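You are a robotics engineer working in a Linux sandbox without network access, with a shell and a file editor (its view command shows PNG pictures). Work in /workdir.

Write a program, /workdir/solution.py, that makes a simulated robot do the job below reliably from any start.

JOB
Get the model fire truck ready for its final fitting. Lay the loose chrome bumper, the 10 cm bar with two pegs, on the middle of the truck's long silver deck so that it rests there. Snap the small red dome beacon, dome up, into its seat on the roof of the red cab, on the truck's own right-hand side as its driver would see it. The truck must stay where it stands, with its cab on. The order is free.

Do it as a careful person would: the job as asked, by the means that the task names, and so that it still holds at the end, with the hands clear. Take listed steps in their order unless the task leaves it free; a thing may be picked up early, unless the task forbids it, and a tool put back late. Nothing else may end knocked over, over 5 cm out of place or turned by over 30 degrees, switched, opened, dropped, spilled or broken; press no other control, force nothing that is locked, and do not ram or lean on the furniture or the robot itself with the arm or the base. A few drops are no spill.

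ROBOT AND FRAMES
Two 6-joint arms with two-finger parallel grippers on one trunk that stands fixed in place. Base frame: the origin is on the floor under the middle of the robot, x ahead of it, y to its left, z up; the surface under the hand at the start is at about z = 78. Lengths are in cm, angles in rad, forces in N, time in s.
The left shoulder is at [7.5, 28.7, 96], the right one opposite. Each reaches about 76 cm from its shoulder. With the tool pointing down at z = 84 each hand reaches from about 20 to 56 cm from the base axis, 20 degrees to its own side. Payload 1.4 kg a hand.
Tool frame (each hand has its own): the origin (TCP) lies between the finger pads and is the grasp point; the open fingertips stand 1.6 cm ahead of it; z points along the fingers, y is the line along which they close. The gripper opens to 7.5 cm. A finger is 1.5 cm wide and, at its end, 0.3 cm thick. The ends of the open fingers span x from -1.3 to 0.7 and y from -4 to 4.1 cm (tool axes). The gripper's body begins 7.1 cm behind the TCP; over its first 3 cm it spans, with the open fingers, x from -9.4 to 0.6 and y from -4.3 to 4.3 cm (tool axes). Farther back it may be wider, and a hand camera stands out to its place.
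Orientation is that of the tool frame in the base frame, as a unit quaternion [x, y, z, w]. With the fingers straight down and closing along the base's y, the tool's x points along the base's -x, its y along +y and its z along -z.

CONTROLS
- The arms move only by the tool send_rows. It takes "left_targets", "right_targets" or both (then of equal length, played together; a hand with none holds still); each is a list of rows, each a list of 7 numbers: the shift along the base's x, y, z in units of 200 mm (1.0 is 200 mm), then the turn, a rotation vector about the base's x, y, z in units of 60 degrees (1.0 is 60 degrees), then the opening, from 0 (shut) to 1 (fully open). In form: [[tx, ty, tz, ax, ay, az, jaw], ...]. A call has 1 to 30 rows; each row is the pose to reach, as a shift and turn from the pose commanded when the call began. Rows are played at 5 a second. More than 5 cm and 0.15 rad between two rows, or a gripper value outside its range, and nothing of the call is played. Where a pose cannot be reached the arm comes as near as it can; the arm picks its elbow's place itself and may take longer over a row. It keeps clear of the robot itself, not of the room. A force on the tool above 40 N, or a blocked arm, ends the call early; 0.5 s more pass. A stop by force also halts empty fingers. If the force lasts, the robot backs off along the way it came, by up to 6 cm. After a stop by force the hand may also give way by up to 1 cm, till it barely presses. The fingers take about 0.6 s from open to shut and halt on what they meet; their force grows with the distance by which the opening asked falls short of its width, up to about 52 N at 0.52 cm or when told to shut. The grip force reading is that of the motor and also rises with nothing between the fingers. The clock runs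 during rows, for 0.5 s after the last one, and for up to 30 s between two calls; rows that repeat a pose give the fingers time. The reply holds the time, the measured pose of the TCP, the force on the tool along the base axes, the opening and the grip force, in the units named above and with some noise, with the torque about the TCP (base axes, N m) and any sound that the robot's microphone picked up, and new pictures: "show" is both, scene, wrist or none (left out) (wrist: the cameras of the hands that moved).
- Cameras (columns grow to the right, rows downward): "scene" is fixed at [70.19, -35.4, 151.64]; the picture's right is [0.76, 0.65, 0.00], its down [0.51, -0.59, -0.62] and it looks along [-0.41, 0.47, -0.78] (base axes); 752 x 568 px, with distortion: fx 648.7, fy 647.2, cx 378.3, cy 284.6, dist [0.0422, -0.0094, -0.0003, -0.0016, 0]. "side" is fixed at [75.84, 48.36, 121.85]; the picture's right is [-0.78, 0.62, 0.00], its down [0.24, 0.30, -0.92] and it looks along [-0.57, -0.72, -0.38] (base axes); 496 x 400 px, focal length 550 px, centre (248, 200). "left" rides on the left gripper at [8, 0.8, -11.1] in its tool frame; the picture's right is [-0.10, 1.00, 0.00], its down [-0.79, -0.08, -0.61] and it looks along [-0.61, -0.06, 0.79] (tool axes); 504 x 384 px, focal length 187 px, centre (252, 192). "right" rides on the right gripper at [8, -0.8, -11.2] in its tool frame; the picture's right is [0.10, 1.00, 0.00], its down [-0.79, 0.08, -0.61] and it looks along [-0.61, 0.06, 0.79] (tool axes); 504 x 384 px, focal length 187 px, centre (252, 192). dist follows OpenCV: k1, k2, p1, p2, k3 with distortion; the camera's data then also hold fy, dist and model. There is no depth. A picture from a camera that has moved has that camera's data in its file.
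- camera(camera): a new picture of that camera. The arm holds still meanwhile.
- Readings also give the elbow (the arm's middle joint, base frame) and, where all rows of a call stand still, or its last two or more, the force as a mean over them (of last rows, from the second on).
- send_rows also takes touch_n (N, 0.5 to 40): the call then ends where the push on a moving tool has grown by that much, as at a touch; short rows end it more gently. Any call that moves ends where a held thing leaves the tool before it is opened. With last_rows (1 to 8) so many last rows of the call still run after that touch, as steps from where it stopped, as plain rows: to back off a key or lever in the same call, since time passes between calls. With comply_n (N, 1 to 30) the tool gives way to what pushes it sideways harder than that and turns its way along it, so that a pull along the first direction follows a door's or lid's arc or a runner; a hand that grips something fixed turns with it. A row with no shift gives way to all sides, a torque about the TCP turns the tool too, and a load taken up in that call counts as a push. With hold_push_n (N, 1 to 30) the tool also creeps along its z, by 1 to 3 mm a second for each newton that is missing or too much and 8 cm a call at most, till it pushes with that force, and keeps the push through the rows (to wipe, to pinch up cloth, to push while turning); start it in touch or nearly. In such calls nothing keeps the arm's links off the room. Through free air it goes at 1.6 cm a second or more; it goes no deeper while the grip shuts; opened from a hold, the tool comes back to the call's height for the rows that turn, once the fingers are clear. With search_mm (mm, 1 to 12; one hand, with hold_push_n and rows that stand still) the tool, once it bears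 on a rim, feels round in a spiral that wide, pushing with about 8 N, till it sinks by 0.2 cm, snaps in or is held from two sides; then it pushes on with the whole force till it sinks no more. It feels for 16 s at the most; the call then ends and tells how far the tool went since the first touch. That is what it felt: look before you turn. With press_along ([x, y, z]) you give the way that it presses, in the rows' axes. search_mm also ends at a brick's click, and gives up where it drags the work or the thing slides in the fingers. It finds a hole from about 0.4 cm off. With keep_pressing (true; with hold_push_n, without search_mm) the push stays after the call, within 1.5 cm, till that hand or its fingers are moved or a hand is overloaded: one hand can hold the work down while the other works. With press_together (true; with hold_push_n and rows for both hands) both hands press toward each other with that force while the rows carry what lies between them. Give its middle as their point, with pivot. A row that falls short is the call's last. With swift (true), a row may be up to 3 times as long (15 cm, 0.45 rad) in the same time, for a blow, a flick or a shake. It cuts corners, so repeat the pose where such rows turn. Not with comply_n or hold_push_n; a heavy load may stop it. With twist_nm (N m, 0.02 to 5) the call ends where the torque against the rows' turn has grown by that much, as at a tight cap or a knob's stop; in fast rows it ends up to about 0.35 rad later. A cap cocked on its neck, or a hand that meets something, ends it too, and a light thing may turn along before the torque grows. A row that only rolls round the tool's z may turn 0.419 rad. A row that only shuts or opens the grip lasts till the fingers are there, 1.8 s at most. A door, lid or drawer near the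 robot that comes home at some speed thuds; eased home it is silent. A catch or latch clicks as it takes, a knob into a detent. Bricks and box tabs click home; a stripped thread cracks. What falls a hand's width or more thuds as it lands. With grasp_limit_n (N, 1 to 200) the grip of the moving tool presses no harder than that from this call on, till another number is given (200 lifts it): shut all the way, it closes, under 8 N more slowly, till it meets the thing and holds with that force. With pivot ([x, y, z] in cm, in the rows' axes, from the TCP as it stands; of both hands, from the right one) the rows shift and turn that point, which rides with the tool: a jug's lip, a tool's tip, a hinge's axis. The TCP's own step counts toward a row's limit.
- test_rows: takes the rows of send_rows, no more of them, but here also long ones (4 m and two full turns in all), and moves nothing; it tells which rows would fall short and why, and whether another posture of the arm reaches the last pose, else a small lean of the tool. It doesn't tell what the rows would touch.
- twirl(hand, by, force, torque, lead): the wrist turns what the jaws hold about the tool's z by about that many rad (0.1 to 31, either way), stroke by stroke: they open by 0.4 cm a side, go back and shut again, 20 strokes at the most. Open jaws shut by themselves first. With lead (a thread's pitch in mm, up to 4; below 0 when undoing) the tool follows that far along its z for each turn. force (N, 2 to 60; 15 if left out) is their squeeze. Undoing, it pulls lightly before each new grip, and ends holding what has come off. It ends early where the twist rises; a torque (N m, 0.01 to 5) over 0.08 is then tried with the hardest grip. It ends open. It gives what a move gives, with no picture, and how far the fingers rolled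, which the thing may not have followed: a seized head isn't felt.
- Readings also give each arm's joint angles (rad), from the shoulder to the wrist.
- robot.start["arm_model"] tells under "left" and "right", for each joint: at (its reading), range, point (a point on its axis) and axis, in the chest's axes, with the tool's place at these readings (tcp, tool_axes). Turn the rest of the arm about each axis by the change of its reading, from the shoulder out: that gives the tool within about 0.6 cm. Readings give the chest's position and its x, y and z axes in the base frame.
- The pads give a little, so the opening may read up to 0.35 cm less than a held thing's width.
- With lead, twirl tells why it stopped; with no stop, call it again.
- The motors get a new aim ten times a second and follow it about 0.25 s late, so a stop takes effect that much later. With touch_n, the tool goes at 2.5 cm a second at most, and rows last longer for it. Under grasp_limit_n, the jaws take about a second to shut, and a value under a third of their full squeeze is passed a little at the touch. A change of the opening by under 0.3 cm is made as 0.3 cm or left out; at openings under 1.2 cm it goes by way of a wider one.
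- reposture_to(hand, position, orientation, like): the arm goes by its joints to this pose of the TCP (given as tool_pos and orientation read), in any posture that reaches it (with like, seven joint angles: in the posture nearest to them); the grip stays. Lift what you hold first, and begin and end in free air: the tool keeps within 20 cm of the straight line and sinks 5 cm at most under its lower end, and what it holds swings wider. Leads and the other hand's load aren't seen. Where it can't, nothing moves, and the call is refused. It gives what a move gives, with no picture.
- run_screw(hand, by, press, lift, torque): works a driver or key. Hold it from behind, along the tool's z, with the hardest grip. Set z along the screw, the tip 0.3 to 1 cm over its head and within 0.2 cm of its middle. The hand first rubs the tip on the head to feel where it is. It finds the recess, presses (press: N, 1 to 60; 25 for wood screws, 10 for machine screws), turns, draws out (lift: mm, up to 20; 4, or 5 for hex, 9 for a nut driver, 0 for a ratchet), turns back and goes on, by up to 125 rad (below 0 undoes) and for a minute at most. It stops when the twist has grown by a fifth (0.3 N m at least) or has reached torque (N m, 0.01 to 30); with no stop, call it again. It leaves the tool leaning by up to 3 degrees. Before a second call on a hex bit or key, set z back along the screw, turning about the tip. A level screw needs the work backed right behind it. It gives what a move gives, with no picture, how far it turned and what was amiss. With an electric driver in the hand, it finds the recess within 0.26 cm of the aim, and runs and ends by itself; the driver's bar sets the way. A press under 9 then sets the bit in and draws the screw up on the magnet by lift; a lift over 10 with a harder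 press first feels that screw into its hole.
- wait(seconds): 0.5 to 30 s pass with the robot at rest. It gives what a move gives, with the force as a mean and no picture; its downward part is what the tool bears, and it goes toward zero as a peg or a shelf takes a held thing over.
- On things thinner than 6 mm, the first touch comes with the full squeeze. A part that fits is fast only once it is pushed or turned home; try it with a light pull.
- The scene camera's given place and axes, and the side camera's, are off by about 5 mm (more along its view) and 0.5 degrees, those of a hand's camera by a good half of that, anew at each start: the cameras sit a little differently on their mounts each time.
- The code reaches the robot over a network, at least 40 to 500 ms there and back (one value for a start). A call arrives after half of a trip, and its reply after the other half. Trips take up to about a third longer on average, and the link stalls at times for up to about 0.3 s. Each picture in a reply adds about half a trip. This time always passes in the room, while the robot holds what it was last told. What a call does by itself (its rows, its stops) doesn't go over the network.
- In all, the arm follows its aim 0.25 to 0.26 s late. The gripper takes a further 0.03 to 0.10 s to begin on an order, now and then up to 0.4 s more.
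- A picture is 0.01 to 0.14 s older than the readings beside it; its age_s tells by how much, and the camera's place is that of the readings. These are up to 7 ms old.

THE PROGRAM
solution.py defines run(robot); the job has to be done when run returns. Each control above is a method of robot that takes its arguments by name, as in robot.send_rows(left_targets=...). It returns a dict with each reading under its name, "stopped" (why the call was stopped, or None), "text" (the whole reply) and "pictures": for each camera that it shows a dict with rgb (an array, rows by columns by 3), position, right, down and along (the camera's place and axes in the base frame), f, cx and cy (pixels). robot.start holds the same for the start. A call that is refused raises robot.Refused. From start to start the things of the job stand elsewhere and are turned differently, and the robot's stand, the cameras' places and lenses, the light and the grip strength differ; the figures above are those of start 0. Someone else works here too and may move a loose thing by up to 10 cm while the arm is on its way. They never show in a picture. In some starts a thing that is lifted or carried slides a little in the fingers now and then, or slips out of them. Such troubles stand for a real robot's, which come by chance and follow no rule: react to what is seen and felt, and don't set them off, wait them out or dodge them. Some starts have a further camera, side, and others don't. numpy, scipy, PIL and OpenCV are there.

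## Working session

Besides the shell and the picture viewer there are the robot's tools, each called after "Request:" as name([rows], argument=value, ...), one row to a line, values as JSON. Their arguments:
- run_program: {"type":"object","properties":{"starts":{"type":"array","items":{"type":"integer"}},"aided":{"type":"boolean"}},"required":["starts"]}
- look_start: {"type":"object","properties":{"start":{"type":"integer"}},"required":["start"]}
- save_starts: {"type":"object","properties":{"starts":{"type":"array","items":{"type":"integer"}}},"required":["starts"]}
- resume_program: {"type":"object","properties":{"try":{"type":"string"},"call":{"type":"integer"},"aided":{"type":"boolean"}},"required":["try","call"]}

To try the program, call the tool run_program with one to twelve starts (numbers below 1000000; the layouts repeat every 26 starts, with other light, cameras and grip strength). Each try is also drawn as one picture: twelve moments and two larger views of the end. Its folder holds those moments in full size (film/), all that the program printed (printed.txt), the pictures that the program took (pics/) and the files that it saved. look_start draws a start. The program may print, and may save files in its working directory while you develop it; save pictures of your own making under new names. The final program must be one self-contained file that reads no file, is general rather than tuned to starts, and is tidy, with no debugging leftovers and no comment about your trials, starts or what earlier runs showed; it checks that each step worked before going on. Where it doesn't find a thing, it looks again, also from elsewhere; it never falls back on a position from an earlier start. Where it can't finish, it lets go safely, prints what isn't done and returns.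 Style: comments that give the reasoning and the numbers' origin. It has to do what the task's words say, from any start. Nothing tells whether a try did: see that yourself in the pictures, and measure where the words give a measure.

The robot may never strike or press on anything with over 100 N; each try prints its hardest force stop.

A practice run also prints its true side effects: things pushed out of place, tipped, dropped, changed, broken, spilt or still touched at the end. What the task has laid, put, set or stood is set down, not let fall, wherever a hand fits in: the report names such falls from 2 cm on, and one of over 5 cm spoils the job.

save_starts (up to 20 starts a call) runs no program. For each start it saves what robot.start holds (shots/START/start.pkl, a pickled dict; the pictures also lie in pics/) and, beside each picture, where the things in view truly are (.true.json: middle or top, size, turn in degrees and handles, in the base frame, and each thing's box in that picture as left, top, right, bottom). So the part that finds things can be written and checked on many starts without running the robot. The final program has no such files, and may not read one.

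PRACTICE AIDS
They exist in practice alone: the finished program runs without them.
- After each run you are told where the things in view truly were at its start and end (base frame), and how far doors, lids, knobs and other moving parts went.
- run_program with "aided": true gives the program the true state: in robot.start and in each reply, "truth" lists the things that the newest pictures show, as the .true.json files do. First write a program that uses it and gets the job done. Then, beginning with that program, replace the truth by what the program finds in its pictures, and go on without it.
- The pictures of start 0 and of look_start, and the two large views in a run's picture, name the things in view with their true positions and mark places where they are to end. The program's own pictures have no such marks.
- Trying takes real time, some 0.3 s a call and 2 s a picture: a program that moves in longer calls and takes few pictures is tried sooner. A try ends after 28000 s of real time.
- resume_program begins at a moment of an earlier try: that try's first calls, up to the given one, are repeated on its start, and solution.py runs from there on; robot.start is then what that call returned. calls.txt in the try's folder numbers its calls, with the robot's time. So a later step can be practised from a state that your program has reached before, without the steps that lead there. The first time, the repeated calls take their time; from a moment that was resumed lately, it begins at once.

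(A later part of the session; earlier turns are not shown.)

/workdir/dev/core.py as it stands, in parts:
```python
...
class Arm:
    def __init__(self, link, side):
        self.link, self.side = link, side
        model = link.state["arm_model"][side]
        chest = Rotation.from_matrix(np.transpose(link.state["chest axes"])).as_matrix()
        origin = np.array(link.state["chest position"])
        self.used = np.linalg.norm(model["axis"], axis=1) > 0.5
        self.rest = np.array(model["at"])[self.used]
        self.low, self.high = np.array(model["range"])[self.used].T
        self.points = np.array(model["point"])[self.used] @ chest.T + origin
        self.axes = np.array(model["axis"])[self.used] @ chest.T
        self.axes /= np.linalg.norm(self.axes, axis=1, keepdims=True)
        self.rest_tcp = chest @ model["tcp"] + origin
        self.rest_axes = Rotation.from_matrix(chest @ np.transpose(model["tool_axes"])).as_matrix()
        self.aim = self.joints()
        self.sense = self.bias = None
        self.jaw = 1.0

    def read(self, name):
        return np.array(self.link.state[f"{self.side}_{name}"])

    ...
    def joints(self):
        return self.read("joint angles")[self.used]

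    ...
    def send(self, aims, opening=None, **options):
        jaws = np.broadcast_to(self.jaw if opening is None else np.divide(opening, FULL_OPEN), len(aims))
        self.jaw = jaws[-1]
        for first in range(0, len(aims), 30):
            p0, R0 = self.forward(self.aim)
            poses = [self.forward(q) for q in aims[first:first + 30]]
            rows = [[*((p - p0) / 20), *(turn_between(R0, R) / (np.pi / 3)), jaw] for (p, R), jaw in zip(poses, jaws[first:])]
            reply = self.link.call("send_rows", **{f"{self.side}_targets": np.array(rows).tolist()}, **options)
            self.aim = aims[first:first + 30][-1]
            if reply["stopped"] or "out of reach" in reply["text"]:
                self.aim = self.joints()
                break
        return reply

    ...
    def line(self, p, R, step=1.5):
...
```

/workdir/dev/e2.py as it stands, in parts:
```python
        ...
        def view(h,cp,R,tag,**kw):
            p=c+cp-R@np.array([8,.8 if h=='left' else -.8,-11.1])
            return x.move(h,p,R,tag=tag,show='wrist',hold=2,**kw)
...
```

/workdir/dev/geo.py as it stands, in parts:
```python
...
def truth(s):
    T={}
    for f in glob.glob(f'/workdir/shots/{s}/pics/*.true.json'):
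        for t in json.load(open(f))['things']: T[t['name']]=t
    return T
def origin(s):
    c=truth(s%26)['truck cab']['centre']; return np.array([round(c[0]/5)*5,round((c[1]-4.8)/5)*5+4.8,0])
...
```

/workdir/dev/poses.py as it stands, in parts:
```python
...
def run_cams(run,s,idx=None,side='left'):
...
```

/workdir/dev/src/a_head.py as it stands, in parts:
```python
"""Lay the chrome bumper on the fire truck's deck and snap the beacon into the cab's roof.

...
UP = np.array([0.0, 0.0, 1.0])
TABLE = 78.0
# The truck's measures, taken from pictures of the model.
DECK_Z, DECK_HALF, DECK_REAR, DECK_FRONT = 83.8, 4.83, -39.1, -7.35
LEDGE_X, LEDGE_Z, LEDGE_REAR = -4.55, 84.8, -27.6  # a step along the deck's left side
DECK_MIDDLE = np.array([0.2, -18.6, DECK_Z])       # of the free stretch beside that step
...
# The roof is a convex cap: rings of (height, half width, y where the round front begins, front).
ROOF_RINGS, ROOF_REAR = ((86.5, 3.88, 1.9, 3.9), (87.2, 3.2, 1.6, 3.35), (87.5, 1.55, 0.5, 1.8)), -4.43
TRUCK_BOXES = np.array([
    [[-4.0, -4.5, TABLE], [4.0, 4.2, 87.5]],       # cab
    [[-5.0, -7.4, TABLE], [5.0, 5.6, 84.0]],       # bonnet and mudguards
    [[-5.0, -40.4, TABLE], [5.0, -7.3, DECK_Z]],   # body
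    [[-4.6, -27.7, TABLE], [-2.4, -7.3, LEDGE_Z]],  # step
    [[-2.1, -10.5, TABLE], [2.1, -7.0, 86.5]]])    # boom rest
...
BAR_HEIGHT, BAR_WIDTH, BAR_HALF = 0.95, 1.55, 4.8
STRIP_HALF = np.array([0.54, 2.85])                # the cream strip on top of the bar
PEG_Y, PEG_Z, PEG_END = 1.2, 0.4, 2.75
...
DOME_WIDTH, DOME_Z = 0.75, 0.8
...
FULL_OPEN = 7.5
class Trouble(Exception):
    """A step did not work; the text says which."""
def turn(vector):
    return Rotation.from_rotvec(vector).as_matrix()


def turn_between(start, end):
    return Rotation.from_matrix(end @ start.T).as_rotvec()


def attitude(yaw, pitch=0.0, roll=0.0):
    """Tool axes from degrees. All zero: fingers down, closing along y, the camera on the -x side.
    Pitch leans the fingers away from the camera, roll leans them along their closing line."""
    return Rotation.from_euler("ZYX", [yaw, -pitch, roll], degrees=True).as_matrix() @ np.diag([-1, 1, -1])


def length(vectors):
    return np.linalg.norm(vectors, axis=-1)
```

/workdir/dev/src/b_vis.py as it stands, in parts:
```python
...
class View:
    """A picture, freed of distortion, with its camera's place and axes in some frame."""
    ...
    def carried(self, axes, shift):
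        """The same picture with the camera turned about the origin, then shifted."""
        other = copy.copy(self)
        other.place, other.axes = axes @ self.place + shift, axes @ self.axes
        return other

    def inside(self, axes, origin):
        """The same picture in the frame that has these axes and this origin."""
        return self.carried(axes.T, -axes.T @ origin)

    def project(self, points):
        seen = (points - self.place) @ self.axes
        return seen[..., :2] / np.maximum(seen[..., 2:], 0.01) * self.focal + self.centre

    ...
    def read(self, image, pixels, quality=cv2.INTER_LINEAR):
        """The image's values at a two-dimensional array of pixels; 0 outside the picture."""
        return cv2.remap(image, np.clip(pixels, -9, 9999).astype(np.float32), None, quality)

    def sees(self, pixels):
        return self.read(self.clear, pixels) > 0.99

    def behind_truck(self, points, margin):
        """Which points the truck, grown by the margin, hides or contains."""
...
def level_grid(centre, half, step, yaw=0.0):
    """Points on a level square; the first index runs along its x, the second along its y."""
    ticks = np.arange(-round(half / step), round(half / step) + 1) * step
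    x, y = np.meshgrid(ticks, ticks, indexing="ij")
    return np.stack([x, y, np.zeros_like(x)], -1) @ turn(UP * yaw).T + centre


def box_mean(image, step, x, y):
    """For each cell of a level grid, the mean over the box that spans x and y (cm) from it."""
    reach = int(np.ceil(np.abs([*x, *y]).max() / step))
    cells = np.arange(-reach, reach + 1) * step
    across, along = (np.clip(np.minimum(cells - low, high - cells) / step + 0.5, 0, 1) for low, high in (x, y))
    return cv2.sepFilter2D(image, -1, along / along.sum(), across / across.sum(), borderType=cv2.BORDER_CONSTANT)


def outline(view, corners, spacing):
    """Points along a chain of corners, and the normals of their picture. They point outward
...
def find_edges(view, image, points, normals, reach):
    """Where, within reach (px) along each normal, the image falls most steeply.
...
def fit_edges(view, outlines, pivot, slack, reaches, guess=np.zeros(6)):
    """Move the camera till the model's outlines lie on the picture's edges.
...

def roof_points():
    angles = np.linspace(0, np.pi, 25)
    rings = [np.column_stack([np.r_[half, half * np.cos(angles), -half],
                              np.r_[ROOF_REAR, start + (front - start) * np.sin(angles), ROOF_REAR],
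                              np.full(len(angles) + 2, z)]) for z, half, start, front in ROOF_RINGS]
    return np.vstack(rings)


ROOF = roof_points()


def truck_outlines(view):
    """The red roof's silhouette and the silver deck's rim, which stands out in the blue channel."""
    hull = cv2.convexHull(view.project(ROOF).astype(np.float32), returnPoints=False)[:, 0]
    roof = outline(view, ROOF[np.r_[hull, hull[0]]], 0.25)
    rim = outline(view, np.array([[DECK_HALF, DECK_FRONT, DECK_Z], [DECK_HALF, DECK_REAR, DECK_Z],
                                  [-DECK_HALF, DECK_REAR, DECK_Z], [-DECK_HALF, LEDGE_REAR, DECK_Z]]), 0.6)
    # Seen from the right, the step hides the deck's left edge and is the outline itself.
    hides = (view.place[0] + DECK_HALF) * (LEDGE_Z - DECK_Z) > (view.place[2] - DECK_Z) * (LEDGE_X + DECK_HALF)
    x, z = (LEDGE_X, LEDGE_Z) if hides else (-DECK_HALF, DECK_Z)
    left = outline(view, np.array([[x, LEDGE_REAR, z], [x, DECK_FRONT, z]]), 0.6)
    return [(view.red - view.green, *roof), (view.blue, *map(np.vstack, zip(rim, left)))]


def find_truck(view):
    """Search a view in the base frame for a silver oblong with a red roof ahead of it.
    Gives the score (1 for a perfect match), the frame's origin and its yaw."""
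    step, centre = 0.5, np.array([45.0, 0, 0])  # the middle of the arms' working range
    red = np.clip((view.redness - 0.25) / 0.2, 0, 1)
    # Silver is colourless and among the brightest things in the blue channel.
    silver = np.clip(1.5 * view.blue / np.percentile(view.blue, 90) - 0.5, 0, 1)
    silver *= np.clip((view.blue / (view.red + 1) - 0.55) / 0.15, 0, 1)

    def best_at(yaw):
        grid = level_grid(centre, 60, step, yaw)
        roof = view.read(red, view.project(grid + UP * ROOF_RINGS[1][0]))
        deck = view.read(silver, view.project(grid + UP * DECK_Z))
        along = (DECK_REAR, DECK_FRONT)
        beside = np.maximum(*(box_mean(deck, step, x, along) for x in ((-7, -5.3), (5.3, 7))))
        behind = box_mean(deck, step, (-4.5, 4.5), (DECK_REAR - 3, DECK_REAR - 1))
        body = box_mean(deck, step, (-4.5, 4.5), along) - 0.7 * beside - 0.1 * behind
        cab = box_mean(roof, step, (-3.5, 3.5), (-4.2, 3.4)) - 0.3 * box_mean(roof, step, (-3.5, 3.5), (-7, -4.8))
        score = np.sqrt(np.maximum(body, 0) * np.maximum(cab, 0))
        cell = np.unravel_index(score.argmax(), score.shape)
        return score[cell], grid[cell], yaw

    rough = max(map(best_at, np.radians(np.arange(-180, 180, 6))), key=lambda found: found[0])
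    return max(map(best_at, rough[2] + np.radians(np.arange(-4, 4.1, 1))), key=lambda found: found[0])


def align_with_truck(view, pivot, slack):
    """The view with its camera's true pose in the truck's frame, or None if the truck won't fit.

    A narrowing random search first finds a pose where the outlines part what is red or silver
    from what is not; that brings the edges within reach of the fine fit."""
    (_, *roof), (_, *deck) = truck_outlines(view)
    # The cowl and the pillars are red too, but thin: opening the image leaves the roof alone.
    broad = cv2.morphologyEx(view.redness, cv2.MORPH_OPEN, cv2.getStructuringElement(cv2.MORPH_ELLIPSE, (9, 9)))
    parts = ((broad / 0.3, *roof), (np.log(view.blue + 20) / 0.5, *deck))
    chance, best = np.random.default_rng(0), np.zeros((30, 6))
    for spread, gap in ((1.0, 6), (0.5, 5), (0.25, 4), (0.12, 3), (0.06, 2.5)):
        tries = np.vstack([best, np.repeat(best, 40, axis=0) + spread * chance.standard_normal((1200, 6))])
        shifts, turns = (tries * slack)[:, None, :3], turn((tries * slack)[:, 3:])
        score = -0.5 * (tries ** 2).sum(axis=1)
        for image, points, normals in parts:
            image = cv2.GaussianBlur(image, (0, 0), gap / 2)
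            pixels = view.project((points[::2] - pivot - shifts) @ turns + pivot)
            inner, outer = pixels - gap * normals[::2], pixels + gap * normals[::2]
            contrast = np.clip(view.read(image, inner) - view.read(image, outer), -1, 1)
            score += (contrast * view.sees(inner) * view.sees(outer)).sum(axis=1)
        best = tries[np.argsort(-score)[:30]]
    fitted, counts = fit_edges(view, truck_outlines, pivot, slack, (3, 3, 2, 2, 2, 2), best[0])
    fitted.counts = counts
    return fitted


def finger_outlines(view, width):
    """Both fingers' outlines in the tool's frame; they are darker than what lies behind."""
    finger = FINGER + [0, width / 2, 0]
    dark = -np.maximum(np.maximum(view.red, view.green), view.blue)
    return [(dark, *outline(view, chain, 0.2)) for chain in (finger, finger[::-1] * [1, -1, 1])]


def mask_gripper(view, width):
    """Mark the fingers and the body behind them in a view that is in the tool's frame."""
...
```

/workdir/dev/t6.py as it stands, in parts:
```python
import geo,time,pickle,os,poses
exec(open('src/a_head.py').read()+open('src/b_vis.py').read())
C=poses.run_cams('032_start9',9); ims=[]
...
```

View /workdir/dev/m.png

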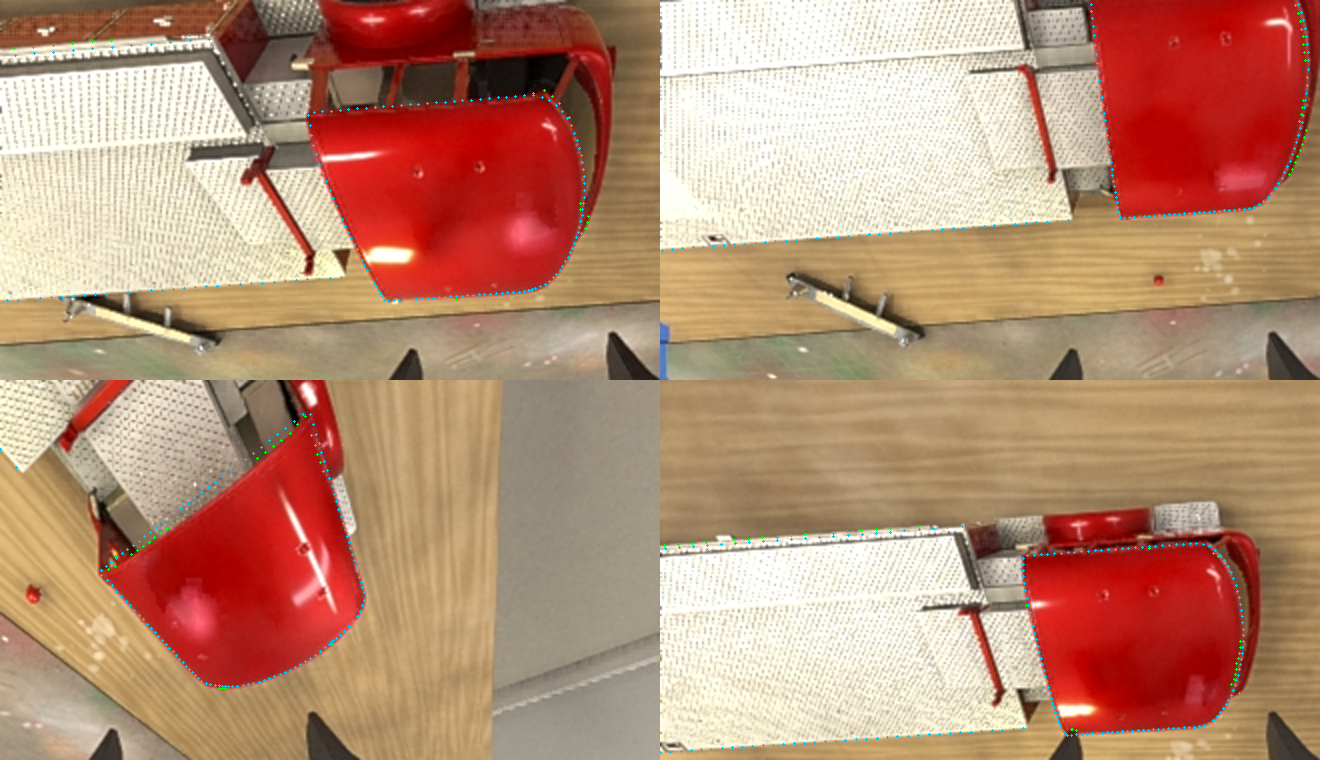

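```bash
cd /workdir/dev; python3 - <<'E'
s=open('src/b_vis.py').read()
a=s.index('def roof_points'); b=s.index('    rim = outline(view')
s=s[:a]+'''def roof_points():
    """First the arch at the cab's open back, from left to right, then the rings' round fronts."""
    arch = sorted((side * half, ROOF_REAR, z) for z, half, _, _ in ROOF_RINGS for side in (-1, 1))
    fronts = [(half * np.cos(angle), start + (front - start) * np.sin(angle), z)
              for z, half, start, front in ROOF_RINGS for angle in np.linspace(0, np.pi, 25)]
    return np.array(arch + fronts)


ROOF = roof_points()


def truck_outlines(view):
    """The red roof's silhouette and the silver deck's rim, which stands out in the blue channel."""
    hull = cv2.convexHull(view.project(ROOF).astype(np.float32), returnPoints=False)[:, 0]
    chain = []
    for here, there in zip(hull, np.roll(hull, -1)):  # across the back, follow the arch
        chain += range(here, there, np.sign(there - here)) if max(here, there) < 2 * len(ROOF_RINGS) else [here]
    roof = outline(view, ROOF[chain + chain[:1]], 0.25)
'''+s[b:]
open('src/b_vis.py','w').write(s)
E
cat > r2.py <<'E'
import geo,time,pickle,os,poses
exec(open('src/a_head.py').read()+open('src/b_vis.py').read())
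np.set_printoptions(precision=2,suppress=True,linewidth=200)
V=[]
for run,s,idx in (('032_start9',9,None),('015_start5',5,(3,5,7,9,11)),('005_start0',0,(1,2,3,4,5,6,7))):
    for i,c in poses.run_cams(run,s,idx).items():
        if c.q<.88 or ([0,0,87]-c.p)@c.R[:,2]<8: continue
        r=c.state; v=View(r['pictures']['left']); t=v.inside(Rotation.from_quat(r['left_orientation']).as_matrix(),np.array(r['left_tool_pos'])); mask_gripper(t,r['left_gripper_width']); t.place,t.axes=c.p,c.R; V.append(t)
def setp(p):
    global ROOF_RINGS,ROOF_REAR,ROOF,DECK_HALF,DECK_Z,DECK_REAR,LEDGE_X,LEDGE_Z
    ROOF_RINGS=p[:12].reshape(3,4); ROOF_REAR,DECK_HALF,DECK_Z,DECK_REAR,LEDGE_X,LEDGE_Z=p[12:]; ROOF=roof_points()
p0=np.r_[np.ravel(ROOF_RINGS),ROOF_REAR,DECK_HALF,DECK_Z,DECK_REAR,LEDGE_X,LEDGE_Z]; p=p0.copy()
from scipy.spatial import cKDTree
for it in range(4):
    setp(p); E=[]
    for v in V:
        for k,(img,P,n) in enumerate(truck_outlines(v)):
            e,seen,real=find_edges(v,img,P,n,2); E.append(e[real])
    def res(p):
        setp(p); out=[]; j=0
        for v in V:
            for img,P,n in truck_outlines(v):
                e=E[j]; j+=1
                if len(e): uv=v.project(P); i=cKDTree(uv).query(e)[1]; out.append(((uv[i]-e)*n[i]).sum(1))
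        return np.concatenate(out+[(p-p0)/.15])
    r=res(p); J=np.column_stack([(res(p+.02*u)-res(p-.02*u))/.04 for u in np.eye(len(p))]); J=np.clip(J,-25,25)
    w=1/(1+(r/.6)**2); p=p-np.linalg.solve((J.T*w)@J,(J.T*w)@r); print(np.median(abs(r)),p)
setp(p)
for v in V:
    img,P,n=truck_outlines(v)[1]; e,seen,real=find_edges(v,img,P,n,3); d=((e-v.project(P))*n).sum(1)*length(P-v.place)/187
    g=[(P[:,0]>4.7),(P[:,1]<-39),(P[:,0]<-4.3)&(P[:,1]<-27.6)&(P[:,1]>-39),(P[:,0]<0)&(P[:,1]>-27.6)]
    print(v.place,np.array([np.median(d[m&real]) if (m&real).sum()>4 else np.nan for m in g]))
E
python3 r2.py
```

```text
0.376723305069697 [ 86.51   3.88   1.91   3.91  87.17   3.24   1.63   3.38  87.5    1.48   0.5    1.8   -4.45   4.83  83.77 -39.23  -4.6   84.65]
0.32145917042922645 [ 86.52   3.89   1.9    3.92  87.16   3.25   1.69   3.39  87.49   1.46   0.5    1.8   -4.45   4.84  83.75 -39.29  -4.61  84.61]
0.3099590776905293 [ 86.52   3.89   1.9    3.92  87.14   3.28   1.72   3.42  87.5    1.45   0.5    1.8   -4.46   4.85  83.73 -39.34  -4.63  84.59]
0.31289995122034436 [ 86.52   3.89   1.9    3.92  87.13   3.31   1.72   3.43  87.5    1.46   0.5    1.8   -4.46   4.86  83.71 -39.39  -4.65  84.55]
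[ -5.38   0.47 102.34] [-0.     nan   nan  0.16]
[-9.09  0.85 98.73] [0.02  nan  nan 0.24]
[ -3.53  -2.7  105.59] [-0.04   nan   nan   nan]
[ -3.97   4.52 102.46] [ 0.08  0.1  -0.07  0.09]
[-7.53  6.91 99.07] [0.02 0.05 0.09 0.21]
[ -2.39   2.35 105.68] [-0.01 -0.02  0.08  0.2 ]
[ -0.88   7.9  102.52] [-0.01   nan   nan  0.03]
[-3.21 11.21 98.74] [-0.     nan   nan  0.13]
[  1.3    6.04 105.77] [-0.02   nan   nan  0.09]
[  2.93   8.97 102.27] [-0.05   nan   nan  0.04]
[ 2.94 12.88 98.59] [-0.05  0.    0.06 -0.01]
[  6.31   7.35 105.44] [-0.03  0.    0.1  -0.02]
[  7.2    7.98 102.08] [ nan  nan  nan 0.02]
[ 8.97 11.25 98.54] [-0.03   nan   nan  0.03]
[ -4.14  -3.55 102.1 ] [0.03  nan  nan  nan]
[-7.14 -4.78 99.74] [-0.01   nan   nan   nan]
[ -2.18  -7.8  105.51] [-0.04   nan   nan   nan]
[ -1.21  -6.64 101.85] [-0.01   nan   nan   nan]
[-2.68 -9.07 99.63] [nan nan nan nan]
[  1.17 -11.5  105.04] [-0.04   nan   nan   nan]
[  3.26  -7.73 101.71] [nan nan nan nan]
[  3.04 -10.69  99.29] [nan nan nan nan]
[ 11.96 -11.04  94.85] [0.06  nan  nan  nan]
[  3.73   8.46 101.85] [  nan   nan   nan -0.04]
[  3.52   8.48 100.5 ] [  nan   nan   nan -0.04]
[  2.57   8.38 100.7 ] [  nan   nan   nan -0.06]
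[  3.45   7.38 100.4 ] [  nan   nan   nan -0.05]
[ 3.5   8.03 99.53] [  nan   nan   nan -0.04]
[ -9.66   3.3  110.38] [ 0.02 -0.07 -0.03 -0.03]
[ -2.98   1.02 105.02] [-0.06   nan   nan   nan]
```

```bash
cd /workdir/dev; python3 - <<'E'
s=open('src/a_head.py').read()
s=s.replace("DECK_Z, DECK_HALF, DECK_REAR, DECK_FRONT = 83.8, 4.83, -39.1, -7.35","DECK_Z, DECK_HALF, DECK_REAR, DECK_FRONT, DECK_PLATE = 83.8, 4.83, -39.2, -7.35, 0.2")
s=s.replace("-4.55, 84.8, -27.6","-4.6, 84.7, -27.6").replace("((86.5, 3.88, 1.9, 3.9), (87.2, 3.2, 1.6, 3.35), (87.5, 1.55, 0.5, 1.8)), -4.43","((86.5, 3.89, 1.9, 3.92), (87.15, 3.28, 1.7, 3.4), (87.5, 1.5, 0.5, 1.8)), -4.45")
open('src/a_head.py','w').write(s)
s=open('src/b_vis.py').read()
a=s.index('    rim = outline(view'); b=s.index('def find_truck')
s=s[:a]+'''
    def edge(side, start, end, *others):
        """Of the plate's upper and lower edge and the others, the outermost as the camera sees it."""
        x, z = max([(side * DECK_HALF, DECK_Z), (side * DECK_HALF, DECK_Z - DECK_PLATE), *others],
                   key=lambda at: side * (at[0] - view.place[0]) / (view.place[2] - at[1]))
        return [x, start, z], [x, end, z]

    rim = outline(view, np.array([*edge(1, DECK_FRONT, DECK_REAR), *edge(-1, DECK_REAR, LEDGE_REAR)]), 0.6)
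    ledge = outline(view, np.array(edge(-1, LEDGE_REAR, DECK_FRONT, (LEDGE_X, LEDGE_Z))), 0.6)
    return [(view.red - view.green, *roof), (view.blue, *map(np.vstack, zip(rim, ledge)))]


'''+s[b:]
s=s.replace('''    fitted.counts = counts
    return fitted
''','''    fitted.counts = counts
    return fitted
''')
open('src/b_vis.py','w').write(s)
E
cat > src/c_find.py <<'E'
# ---------------------------------------------------------------- the loose parts

def find_bumper(view, centre, half, level):
    """Search a square of a level surface for the cream strip: an even, bright oblong that is
    darker all round and has chrome at both ends. Gives the score, the place and the yaw."""
    step = 0.2
    light = np.log(view.red + view.green + 40)
    x, y = STRIP_HALF
    middle = np.r_[centre[:2], level + BAR_HEIGHT]

    def best_at(yaw, middle, half):
        grid = level_grid(middle, half + 5, step, yaw)
        pixels = view.project(grid)
        image = view.read(light, pixels)
        body = (0.1 - x, x - 0.1), (0.1 - y, y - 0.1)
        strip = box_mean(image, step, *body)
        uneven = np.sqrt(np.maximum(box_mean(image ** 2, step, *body) - strip ** 2, 0))
        rises = np.array([strip - box_mean(image, step, *box) for box in (
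            ((x + 0.1, x + 0.5), (-y, y)), ((-x - 0.5, -x - 0.1), (-y, y)),
            ((-x, x), (y + 0.1, y + 1.5)), ((-x, x), (-y - 1.5, -y - 0.1)))]).clip(max=0.8)
        score = 0.5 * rises.mean(axis=0) + rises.min(axis=0) - uneven
        whole = box_mean(view.sees(pixels).astype(np.float32), step, (-1, 1), (-y - 1, y + 1)) > 0.97
        score[~whole | (length(grid - middle) > half)] = -1
        if level == TABLE:
            cells = score > 0
            score[cells] = np.where(view.behind_truck(grid[cells], 0.3), -1, score[cells])
        cell = np.unravel_index(score.argmax(), score.shape)
        return score[cell], grid[cell], yaw

    _, middle, yaw = max((best_at(yaw, middle, half) for yaw in np.radians(np.arange(0, 180, 9))), key=lambda f: f[0])
    score, middle, yaw = max((best_at(yaw + by, middle, 1) for by in np.radians(np.arange(-6, 7, 2))), key=lambda f: f[0])
    return score, middle - UP * BAR_HEIGHT, yaw


def find_beacons(view, centre, half):
    """Red spots of the dome's size that stand alone on the table within half of centre:
    a list of (score, place of the dome), the likeliest first."""
    step = 0.1
    grid = level_grid(np.r_[centre[:2], TABLE + DOME_Z], half + 1.5, step)
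    pixels = view.project(grid)
    image = view.read(view.redness, pixels)
    spot = cv2.GaussianBlur(image, (0, 0), 0.18 / step)
    ring = cv2.circle(np.zeros((27, 27), np.uint8), (13, 13), 13, 1)  # 1.3 cm round the middle
    score = spot - cv2.dilate(spot, ring)
    score[~view.sees(pixels) | (length((grid - centre)[..., :2]) > half)] = 0
    peaks = (score > 0.06) & (score == cv2.dilate(score, np.ones((15, 15))))
    peaks[peaks] = ~view.behind_truck(grid[peaks], 0.6)
    return sorted(zip(score[peaks], grid[peaks]), key=lambda found: -found[0])


E
cat > t7.py <<'E'
import geo,time,pickle,os,poses
exec(''.join(open('src/'+f).read() for f in ('a_head.py','b_vis.py','c_find.py')))
np.set_printoptions(precision=1,suppress=True,linewidth=200)
F=pickle.load(open('ft.pkl','rb'))
def rep(w,s):
    o=geo.origin(s); b=geo.truth(s%26)['chrome bumper']; y=np.radians(b['yaw']); bp=np.array(b['centre'])-o-.89*np.array([np.cos(y),np.sin(y),0])
    t=time.time(); sc,p,yaw=find_bumper(w,np.array([10,-20.]),32,TABLE); t1=time.time()
    B=find_beacons(w,np.array([10,-10.,0]),32); t2=time.time()
    good=[x for x,q in B if length(q[:2]-[12,-2.8])<1]; bad=[(x,q) for x,q in B if length(q[:2]-[12,-2.8])>=1]
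    return ' | %5.2f %4.1f %3.0f  b %.2f x %.2f %-13s'%(sc,length((p-bp)[:2]),(np.degrees(yaw-y)+90)%180-90,max(good+[0]),bad[0][0] if bad else 0,bad[0][1][:2].round() if bad else '')
for s in range(40):
    st=geo.start(s); row=''
    for n in ('scene','side'):
        v=View(st['pictures'][n]); sc,p,yaw=F[s,n]
        w=align_with_truck(v.inside(turn(UP*yaw),p),np.array([0,0,87.]),np.array([1.5,1.5,.4,.008,.008,.06]))
        row+=rep(w,s) if w.counts[0][1]>.55*w.counts[0][0] else ' | -'+' '*42
    print('%2d'%s,row)
for i,c in poses.run_cams('032_start9',9,(2,6,8,10,12,18,24,36)).items():
    r=c.state; v=View(r['pictures']['left']); t=v.inside(Rotation.from_quat(r['left_orientation']).as_matrix(),np.array(r['left_tool_pos'])); mask_gripper(t,r['left_gripper_width']); t.place,t.axes=c.p,c.R; t0=time.time(); print(i,rep(t,9),time.time()-t0)
E
python3 t7.py
```

```text
 0  |  0.79  0.2   1  b 0.31 x 0.08 [18. 15.]     |  0.53  0.2  -2  b 0.37 x 0.00              
 1  |  0.87  0.1   0  b 0.29 x 0.09 [18. 15.]     |  0.49  0.2  -2  b 0.36 x 0.00              
 2  |  0.63  0.1  -1  b 0.29 x 0.11 [40. -8.]     |  0.47  0.2  -1  b 0.29 x 0.00              
 3  |  0.68  0.1  -1  b 0.35 x 0.00               |  0.58  0.4  -3  b 0.30 x 0.00              
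 4  |  0.72  0.2   1  b 0.22 x 0.10 [40. -8.]     |  0.67  0.1  -1  b 0.18 x 0.00              
 5  |  0.83  0.1   0  b 0.27 x 0.09 [18. 16.]     | -                                          
 6  |  0.76  0.1   1  b 0.24 x 0.00               |  0.43  0.2  -2  b 0.33 x 0.00              
 7  |  0.86  0.3   1  b 0.38 x 0.11 [19. 16.]     | -                                          
 8  |  0.52  0.1   1  b 0.35 x 0.00               | -                                          
 9  |  0.84  0.2   0  b 0.32 x 0.06 [18. 15.]     |  0.47  1.8   3  b 0.16 x 0.00              
10  |  0.63  0.1   0  b 0.36 x 0.10 [18. 15.]     |  0.36  0.4  -2  b 0.28 x 0.00              
11  |  0.83  0.2  -1  b 0.33 x 0.00               |  0.51  0.2   1  b 0.37 x 0.00              
12  |  0.86  0.3   1  b 0.21 x 0.00               |  0.50  0.1  -1  b 0.31 x 0.00              
13  |  0.78  0.1  -1  b 0.34 x 0.00               |  0.54  0.1   1  b 0.35 x 0.00              
14  |  0.61  0.1   0  b 0.27 x 0.00               |  0.57  0.3   0  b 0.28 x 0.07 [18. 16.]    
15  |  0.74  0.1   1  b 0.34 x 0.08 [18. 15.]     |  0.47  0.7  -2  b 0.32 x 0.00              
16  |  0.58  0.1  -2  b 0.34 x 0.00               |  0.67  0.5  -2  b 0.29 x 0.00              
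17  |  0.82  0.1   0  b 0.26 x 0.00               |  0.62  0.3  -4  b 0.35 x 0.00              
18  |  0.93  0.1   1  b 0.31 x 0.07 [18. 15.]     |  0.47  0.4  -1  b 0.32 x 0.00              
19  |  0.82  0.3   0  b 0.25 x 0.00               | -                                          
20  |  0.59  0.4   0  b 0.30 x 0.00               |  0.40  0.6  -5  b 0.25 x 0.00              
21  |  0.74  0.3  -1  b 0.21 x 0.00               |  0.47  0.1  -1  b 0.38 x 0.00              
22  |  0.57  0.3   0  b 0.20 x 0.00               |  0.50  0.3  -2  b 0.34 x 0.00              
23  |  0.78  0.2   0  b 0.29 x 0.00               | -                                          
24  |  0.55  0.1  -2  b 0.32 x 0.00               | -                                          
25  |  0.73  0.1   0  b 0.26 x 0.08 [18. 15.]     |  0.55  0.3   4  b 0.26 x 0.06 [40. -8.]    
26  | -                                           |  0.39  0.3  -2  b 0.30 x 0.00              
27  |  0.51  0.2   2  b 0.27 x 0.08 [18. 15.]     | -                                          
28  |  0.74  0.0   2  b 0.25 x 0.00               |  0.35  0.1  -1  b 0.22 x 0.07 [18. 16.]    
29  |  0.66  0.1  -1  b 0.36 x 0.00               |  0.55  0.2  -3  b 0.33 x 0.00              
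30  |  0.88  0.2  -1  b 0.27 x 0.00               |  0.52  0.3  -2  b 0.09 x 0.00              
31  |  0.84  0.1   0  b 0.30 x 0.10 [18. 15.]     |  0.66  0.1  -2  b 0.33 x 0.07 [  8. -24.]  
32  |  0.79  0.1   1  b 0.26 x 0.00               | -                                          
33  |  0.85  0.1   1  b 0.34 x 0.11 [18. 16.]     |  0.68  0.1  -2  b 0.35 x 0.00              
34  |  0.59  0.4   3  b 0.30 x 0.00               |  0.46  0.1  -1  b 0.36 x 0.00              
35  |  0.85  0.3   0  b 0.24 x 0.00               |  0.42  0.7  -4  b 0.30 x 0.00              
36  |  0.71  0.5   0  b 0.20 x 0.00               | -                                          
37  |  0.88  0.4   1  b 0.31 x 0.08 [18. 15.]     | -                                          
38  |  0.84  0.3  -1  b 0.27 x 0.00               |  0.69  0.5   1  b 0.26 x 0.00              
39  |  0.54  0.1  -1  b 0.20 x 0.00               |  0.60  0.4   1  b 0.28 x 0.00              
2  |  0.48  0.2  -4  b 0.25 x 0.00               0.5475854873657227
6  |  0.54  0.2  -4  b 0.24 x 0.00               0.5496728420257568
8  |  0.18 35.1   5  b 0.13 x 0.07 [18. 15.]     0.5570664405822754
10  |  0.14 28.4 -47  b 0.00 x 0.06 [17. 15.]     0.5655417442321777
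12  |  0.15 27.5 -22  b 0.20 x 0.07 [18. 15.]     0.5719177722930908
18  |  0.45  0.3  -2  b 0.27 x 0.00               0.5813999176025391
24  |  0.25 32.4  57  b 0.28 x 0.00               0.6940629482269287
36  |  0.28  1.9 -11  b 0.24 x 0.00               0.769927978515625
```

```bash
cd /workdir/dev; python3 - <<'E'
s=open('src/b_vis.py').read()
s=s.replace('''    fitted.counts = counts
    return fitted
''','''    (roof_seen, roof_fits), (deck_seen, deck_fits) = counts
    # A true pose explains nearly all of the roof's outline, a false one about a third by chance.
    return fitted if roof_fits >= 0.55 * roof_seen and roof_fits + deck_fits >= 0.5 * max(roof_seen + deck_seen, 100) else None
''')
open('src/b_vis.py','w').write(s)
s=open('src/c_find.py').read()
a=s.index('def find_beacons')
s=s[:a]+'''def measure_bumper(view, place, yaw):
    """From close by: the strip's edges give the bumper's place, its height included, and the pegs
    tell its two long sides apart. Gives place and yaw, or None if the strip won't fit."""
    light = view.red + view.green
    corners = np.column_stack([STRIP_HALF * [[1, 1], [1, -1], [-1, -1], [-1, 1], [1, 1]], np.full(5, BAR_HEIGHT)])
    fitted, [(seen, fits)] = fit_edges(view.inside(turn(UP * yaw), place), lambda v: [(light, *outline(v, corners, 0.15))],
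                                       np.zeros(3), np.array([0.3, 0.3, 0.3, 0.03, 0.03, 0.05]), (3, 3, 2, 2, 2))
    if fits < 0.6 * max(seen, 60):
        return None
    axes = view.axes @ fitted.axes.T
    place, yaw = view.place - axes @ fitted.place, np.arctan2(axes[1, 0], axes[0, 0])

    def pegs(side):
        lines = np.array([[(side * x, y + aside, PEG_Z) for x in np.linspace(1.3, PEG_END - 0.2, 12) for y in (-PEG_Y, PEG_Y)]
                          for aside in (-0.4, 0, 0.4)])
        pixels = fitted.project(lines)
        left, middle, right = view.read(light, pixels)
        return (np.minimum(np.abs(middle - left), np.abs(middle - right)) * view.sees(pixels).all(axis=0)).mean()

    return place, yaw + (np.pi if pegs(-1) > pegs(1) else 0)


'''+s[a:]+'''def measure_dome(view, place, reach):
    """The middle pixel of the red spot within reach (cm) of place, or None if it is no dome."""
    zoom, scale = 4, view.focal[0] / ((place - view.place) @ view.axes[:, 2])  # px per cm there
    half = int((reach + DOME_WIDTH) * scale * zoom)
    pixels = view.project(place) + np.moveaxis(np.mgrid[-half:half + 1, -half:half + 1][::-1], 0, -1) / zoom
    red = view.read(view.redness, pixels, cv2.INTER_CUBIC) > 0.3  # halfway between wood and red paint
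    spots = []
    for contour in cv2.findContours(red.astype(np.uint8), cv2.RETR_EXTERNAL, cv2.CHAIN_APPROX_NONE)[0]:
        moments = cv2.moments(cv2.convexHull(contour))  # the hull fills in the highlights
        width = 2 * np.sqrt(moments["m00"] / np.pi) / (scale * zoom)
        if 0.6 * DOME_WIDTH < width < 1.6 * DOME_WIDTH:
            spots.append(np.array([moments["m10"], moments["m01"]]) / moments["m00"] - half)
    nearest = min(spots, key=length, default=None)
    return None if nearest is None else view.project(place) + nearest / zoom


'''
open('src/c_find.py','w').write(s)
E
cat > src/d_arm.py <<'E'
# ---------------------------------------------------------------- the arms

# How far (rad) each joint trails its aim before friction lets it move, from the shoulder out.
DEAD_BAND = np.array([3, 13, 6, 5, 3, 6]) * 1e-3
STRAIGHT_ELBOW = 0.3  # rad: the arm is stretched at 0.24, and near that the hand can't be steered
TIP_Z, TIP_X = 1.6, (-0.46, 0.59)  # the fingers' end edge in the tool's frame


class Link:
    """The robot, with the newest of each reading."""

    def __init__(self, robot):
        self.robot, self.state = robot, dict(robot.start)

    def call(self, control, **arguments):
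        reply = getattr(self.robot, control)(**arguments)
        self.state.update(reply)
        return reply

    def view(self, camera):
        return View(self.call("camera", camera=camera)["pictures"][camera])


class Arm:
    """One arm's kinematics and moves, by its readings and in the base frame. Moves are planned for
    the joints, since that is where the friction is."""

    def __init__(self, link, side):
        self.link, self.side = link, side
        model = link.state["arm_model"][side]
        chest = Rotation.from_matrix(np.transpose(link.state["chest axes"])).as_matrix()
        origin = np.array(link.state["chest position"])
        self.used = length(model["axis"]) > 0.5  # six of the seven listed joints exist
        self.rest = np.array(model["at"])[self.used]
        self.low, self.high = np.array(model["range"])[self.used].T
        self.low[2] = STRAIGHT_ELBOW
        self.points = np.array(model["point"])[self.used] @ chest.T + origin
        self.axes = np.array(model["axis"])[self.used] @ chest.T
        self.axes /= length(self.axes)[:, None]
        self.rest_tcp = chest @ model["tcp"] + origin
        self.rest_axes = Rotation.from_matrix(chest @ np.transpose(model["tool_axes"])).as_matrix()
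        self.aim = self.joints()  # what was last commanded, less the sag: rows count from it
        self.opening = FULL_OPEN

    def read(self, name):
        return np.array(self.link.state[f"{self.side}_{name}"])

    def joints(self):
        return self.read("joint angles")[self.used]

    def reading(self):
        return self.read("tool_pos"), Rotation.from_quat(self.read("orientation")).as_matrix()

    def forward(self, q, jacobian=False):
        steps = turn(self.axes * (q - self.rest)[:, None])
        R, t = np.eye(3), np.zeros(3)
        points, axes = np.empty((6, 3)), np.empty((6, 3))
        for j in range(6):
            points[j], axes[j] = R @ self.points[j] + t, R @ self.axes[j]
            R = R @ steps[j]
            t = points[j] - R @ self.points[j]
        p, R = R @ self.rest_tcp + t, R @ self.rest_axes
        if jacobian:  # a radian counts as 20 cm, the length of the hand
            return p, R, np.vstack([np.cross(axes, p - points).T, 20 * axes.T])
        return p, R

    def inverse(self, p, R, margin):
        """The joints for a pose, keeping the margin (rad) from their limits, or None."""
        bearing, rest_bearing = (np.arctan2(*(to - self.points[0])[1::-1]) for to in (p, self.rest_tcp))
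        swivel = (np.arctan2(-R[0, 1], R[1, 1]) - bearing + np.pi) % (2 * np.pi) - np.pi
        if abs(swivel) > self.high[5] + 0.4:
            return None
        q = np.array([self.rest[0] + bearing - rest_bearing, 1.0, 1.0, 1.0, np.pi / 2, -swivel])
        last = np.inf
        for _ in range(30):
            q = np.clip(q, self.low + margin, self.high - margin)
            p_now, R_now, J = self.forward(q, True)
            error = np.r_[p - p_now, 20 * turn_between(R_now, R)]
            if length(error) < 0.005:
                return q
            if length(error) > 0.97 * last:
                break
            last = length(error)
            step = np.linalg.solve(J.T @ J + 0.02 * np.eye(6), J.T @ error)
            q = q + step / max(1, np.abs(step).max() / 0.5)
        return None

    def shifted(self, q, shift):
        """Joints that shift the hand; its attitude is kept as far as the joints allow."""
        steps = int(np.ceil(length(shift) / 1.0))
        for _ in range(steps):
            J = self.forward(q, True)[2] * np.array([1, 1, 1, 0.1, 0.1, 0.1])[:, None]
            wanted = np.r_[np.divide(shift, steps), 0, 0, 0]
            q = np.clip(q + np.linalg.solve(J.T @ J + 0.5 * np.eye(6), J.T @ wanted), self.low, self.high)
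        return q

    def send(self, aims, openings=None, **options):
        """Play joint aims as rows. Gives what was heard meanwhile."""
        openings = np.broadcast_to(self.opening if openings is None else openings, len(aims))
        self.opening, heard = openings[-1], ""
        for first in range(0, len(aims), 30):
            p0, R0 = self.forward(self.aim)
            rows = [[*((p - p0) / 20), *(turn_between(R0, R) / (np.pi / 3)), opening / FULL_OPEN]
                    for (p, R), opening in zip(map(self.forward, aims[first:first + 30]), openings[first:])]
            reply = self.link.call("send_rows", **{f"{self.side}_targets": np.array(rows).tolist()}, **options)
            heard += "".join(line for line in reply["text"].split("\n") if line.startswith("heard"))
            self.aim = aims[first + len(rows) - 1]
            if reply["stopped"] or "out of reach" in reply["text"]:
                self.aim = self.joints()
                raise Trouble(f"the {self.side} arm was stopped: {reply['stopped'] or 'out of reach'}")
        return heard

    def set_opening(self, opening, rows=2, **options):
        return self.send([self.aim] * rows, opening, **options)

    def between(self, corners):
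        """Joint waypoints through the corners, about 2 cm or 0.07 rad of the hand apart."""
        path = []
        for start, end in zip(corners, corners[1:]):
            J = self.forward((start + end) / 2, True)[2] @ (end - start)
            steps = int(np.ceil(max(length(J[:3]) / 2, length(J[3:]) / 20 / 0.07, np.abs(end - start).max() / 0.1)))
            path += [start + (end - start) * (k + 1) / steps for k in range(steps)]
        return path

    def follow(self, path, openings=None):
        """Go along joint waypoints, each joint's aim leading by its dead band."""
        start = last = self.joints()
        lead, aims = self.aim - last, []
        for q in path + path[-1:]:
            moving = np.abs(q - last) > 4e-4
            lead = np.where(moving, np.sign(q - last) * DEAD_BAND, lead)
            last = np.where(moving, q, last)
            aims.append(last + lead)
        heard = self.send(aims, openings)
        q = self.joints()  # a joint that has moved trails by its dead band; the rest is sag
        self.aim = q + np.where(np.abs(q - start) > 0.02, lead, np.clip(self.aim - q, -1.5 * DEAD_BAND, 1.5 * DEAD_BAND))
        return heard

    def slide_in(self, aim, run_up=1.0, openings=None):
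        """Come down onto an aim so that every joint is sliding, and always the same way round:
        friction then leaves the hand at the same place each time, within a millimetre. The wrist
        makes up for the sideways part; a run-up of 1 is about half a centimetre high."""
        J = self.forward(aim, True)[2]
        way = np.array([3.5, 16, 10.5, 0, 0, 9]) * 1e-3 * run_up
        way[3:5] = np.linalg.lstsq(J[:2, 3:5], -J[:2] @ way, rcond=None)[0]
        lead, rows = np.sign(way) * DEAD_BAND, 2 + round(run_up)
        back = self.between([self.aim, aim - way - lead])
        aims = back + back[-1:] + [aim + lead - way * k / rows for k in range(rows, -1, -1)] + [aim + lead, aim]
        if openings:  # wide on the way, narrow once there
            return self.send(aims + [aim], [openings[0]] * len(aims) + [openings[1]])
        return self.send(aims)


class Hand(Arm):
    """An arm as its camera measures it against the truck, in the truck's frame."""

    def __init__(self, link, side):
        super().__init__(link, side)
        self.frame, self.origin = np.eye(3), np.zeros(3)  # the truck's frame in the base frame
        self.twist, self.offset = np.eye(3), np.zeros(3)  # from the read pose to the true one
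        self.mount = np.eye(3), np.zeros(3)               # from the camera's given seat to its true one
        self.own = None                                   # the newest picture, in the tool's frame
        self.load = np.zeros((0, 4))                      # balls for what it holds, as in shape()

    def true(self, p, R):
        return (p - self.origin) @ self.frame + self.offset, self.twist @ self.frame.T @ R

    def pose(self):
        return self.true(*self.reading())

    def solve(self, p, R, margin=0.02):
        return self.inverse(self.frame @ (p - self.offset) + self.origin, self.frame @ self.twist.T @ R, margin)

    def moved(self, q, shift):
        return self.shifted(q, self.frame @ shift)

    def bearing(self, p):
        """The direction (degrees) in which a place lies from the shoulder."""
        x, y, _ = p - (self.points[0] - self.origin) @ self.frame
        return np.degrees(np.arctan2(y, x))

    def shape(self, opening):
        """Balls (tool x, y, z, radius) round the fingers, the body, the camera and the load."""
        balls = [(x, side * (opening / 2 + thick), z, 0) for side in (-1, 1)
                 for z, back, thick in ((TIP_Z, -0.5, 0.3), (-1.2, -2.6, 0.8), (-3, -4.2, 1.6), (-5, -6.5, 2.6))
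                 for x in np.linspace(back, 0.6, 3)]
        balls += [(x, y, -7.1, 0) for x in np.linspace(-9.4, 0.6, 5) for y in (-4.3, 0, 4.3)]
        balls += [(3, 0, -13, 0.8), (6, 0, -13, 0.8), (8.6, 0, -11.9, 2.2)]
        return np.vstack([balls, self.load])

    def clearance(self, p, R, opening, table=True):
        balls = self.shape(opening)
        points = balls[:, :3] @ R.T + p
        outside = np.maximum(np.maximum(TRUCK_BOXES[:, None, 0] - points, points - TRUCK_BOXES[:, None, 1]), 0)
        gaps = length(outside).min(axis=0)
        if table:  # 1.5 cm more for the loose parts on it
            gaps = np.minimum(gaps, points[:, 2] - TABLE - 1.5)
        return (gaps - balls[:, 3]).min()

    def travel(self, goal, opening=None):
        """Go to the joints of goal by the lowest way that keeps 2 cm off the truck and the table.
        Where the ends are nearer than that, the way must leave them steeply."""
        start = self.joints()
        widest = max(self.opening, opening or 0)
        ends = [self.true(*self.forward(q)) for q in (start, goal)]
        ends = [(p, self.clearance(p, R, widest)) for p, R in ends]
        for up, down in sorted(itertools.product((0, 3, 6, 9, 13), repeat=2), key=sum):
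            path = self.between([start, self.moved(start, UP * up), self.moved(goal, UP * down), goal])
            if all(self.clearance(p, R, widest) > min(2.0, *(gap + 0.5 * length((p - end)[:2]) for end, gap in ends)) - 0.15
                   for p, R in (self.true(*self.forward(q)) for q in path)):
                return self.follow(path or [goal], opening)
        raise Trouble(f"the {self.side} hand has no free way")

    def rise(self, height):
        q = self.joints()
        return self.follow([self.moved(q, UP * z) for z in np.linspace(0, height, 2 + int(height))[1:]])

    def parking(self):
        """Beside the robot, back from the table and clear of the other arm."""
        side = 1 if self.side == "left" else -1
        return self.inverse(np.array([23, side * 39, 100]), attitude(side * 25), 0.02)

    def look(self):
        own = self.link.view(self.side).inside(*self.reading()[::-1]).carried(*self.mount)
        mask_gripper(own, self.read("gripper_width"))
        self.own = own
        return self.placed()

    def placed(self):
        """The newest picture in the truck's frame."""
        return self.own.carried(*self.pose()[::-1])

    def sight_fingers(self, slack):
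        """Correct the newest picture's camera, by up to slack (cm), by where it shows the fingers."""
        own, width = copy.copy(self.own), self.read("gripper_width")
        own.clear = np.ones_like(own.clear)
        reaches = (8, 6, 4, 3, 2, 2) if slack > 0.1 else (2, 2)
        fitted, counts = fit_edges(own, lambda view: finger_outlines(view, width), own.place,
                                   np.repeat([slack, 0.003], 3), reaches)
        if any(fits < 0.6 * seen for seen, fits in counts):
            return False
        axes = fitted.axes @ own.axes.T
        self.mount = axes @ self.mount[0], axes @ (self.mount[1] - own.place) + fitted.place
        mask_gripper(fitted, width)
        self.own = fitted
        return True

    def sight_truck(self, afresh):
        """Correct the hand's pose by where the newest picture shows the truck, and give the picture
        with that pose. The readings' twist hardly changes, so only a fresh start takes it over."""
        p, R = self.pose()
        slack = np.array([1.2, 1.2, 0.7, 0.06, 0.06, 0.06] if afresh else [0.4, 0.4, 0.3, 0.015, 0.015, 0.015])
        fitted = align_with_truck(self.placed(), p, slack)
        if fitted is not None:
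            axes = fitted.axes @ self.own.axes.T
            self.offset = self.offset + fitted.place - axes @ self.own.place - p
            if afresh:
                self.twist = axes @ R.T @ self.twist
        return fitted


E
python3 - <<'E'
import geo,time,pickle
exec(''.join(open('src/'+f).read() for f in ('a_head.py','b_vis.py','c_find.py','d_arm.py')))
np.set_printoptions(precision=3,suppress=True,linewidth=200)
class Rb: start=geo.start(9)
link=Link(Rb); L=pickle.load(open('../runs/032_start9/log.pkl','rb'))
for h in ('left','right'):
    a=Hand(link,h); E=[]
    for c,r in L:
        link.state.update(r); p,R=a.reading(); pf,Rf=a.forward(a.joints()); E.append(np.r_[pf-p,np.degrees(turn_between(R,Rf))])
        q=a.inverse(pf,Rf,0); 
        if q is None or abs(q-a.joints()).max()>.01: print('ik',q,a.joints())
    print(np.mean(E,0),np.std(E,0),a.parking())
    link.state.update(geo.start(9))
a=Hand(link,'left')
for p,R in (([52,12,80],attitude(-90,10)),([57,7,80],attitude(-90,30)),([42.6,15,89],attitude(-40,10)),([52.6,15,89],attitude(-40,30))):
    t=time.time(); q=a.inverse(np.array(p),R,.05); t=time.time()-t; J=a.forward(q,True)[2]
    way = np.array([3.5, 16, 10.5, 0, 0, 9]) * 1e-3; way[3:5] = np.linalg.lstsq(J[:2, 3:5], -J[:2] @ way, rcond=None)[0]
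    q2=a.shifted(q,UP*6); q3=a.shifted(q,np.array([.1,0,0])); print(q,t,way*1e3,(J@way)[:3],a.forward(q2)[0]-p,np.degrees(turn_between(R,a.forward(q2)[1])),(q3-q)*1e3,a.forward(q3)[0]-a.forward(q)[0])
E
```

```text
ik None [ 0.494  0.478  1.506  1.155  1.571 -1.607]
ik None [ 0.494  0.478  1.506  1.155  1.571 -1.607]
ik None [0.279 0.45  1.546 1.145 1.576 1.854]
ik None [0.279 0.45  1.546 1.145 1.576 1.854]
ik None [0.419 0.562 1.326 1.407 1.881 2.012]
ik None [0.419 0.562 1.326 1.407 1.881 2.012]
ik None [0.286 1.012 0.867 1.241 1.58  1.677]
ik None [0.286 1.012 0.867 1.241 1.58  1.677]
[ 0.004  0.002 -0.001  0.001 -0.015 -0.042] [0.023 0.032 0.022 0.058 0.071 0.059] [-0.478 -0.134  1.871  1.405  1.571 -0.041]
[-0.002 -0.003  0.009 -0.035  0.018 -0.022] [0.017 0.027 0.019 0.059 0.062 0.051] [-0.477 -0.133  1.87   1.404  1.571 -0.041]
[ 0.4    1.035  0.974  1.065  1.41  -1.165] 0.0017979145050048828 [  3.5    16.     10.5   -24.397  11.035   9.   ] [ 0.     0.    -1.004] [-0.066  0.027  5.995] [-0.707 -1.905  0.114] [-0.75   2.412 -4.625  0.316  0.044 -0.684] [ 0.1  0.  -0. ]
[ 0.348  1.331  0.416  1.2    1.081 -1.174] 0.002167224884033203 [  3.5    16.     10.5   -22.272  12.589   9.   ] [ 0.     0.    -1.142] [-0.059  0.021  5.991] [-0.958 -2.235  0.8  ] [-0.601  1.691 -3.009 -2.21   0.075  0.453] [0.099 0.    0.   ]
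[ 0.4    0.519  1.512  0.944  1.52  -0.294] 0.0012710094451904297 [  3.5    16.     10.5   -17.888  10.576   9.   ] [-0.     0.    -0.856] [-0.088  0.037  5.998] [-0.936 -2.321  0.048] [-0.916  2.556 -3.919  0.333 -0.048 -0.826] [ 0.1  0.  -0. ]
[ 0.273  0.595  1.444  0.618  1.363 -0.373] 0.0012302398681640625 [  3.5    16.     10.5   -18.446  12.489   9.   ] [ 0.    -0.    -0.969] [-0.078  0.021  5.998] [-0.843 -2.413  0.345] [-0.579  2.788 -4.109  0.196 -0.158 -0.33 ] [ 0.1  0.  -0. ]
```

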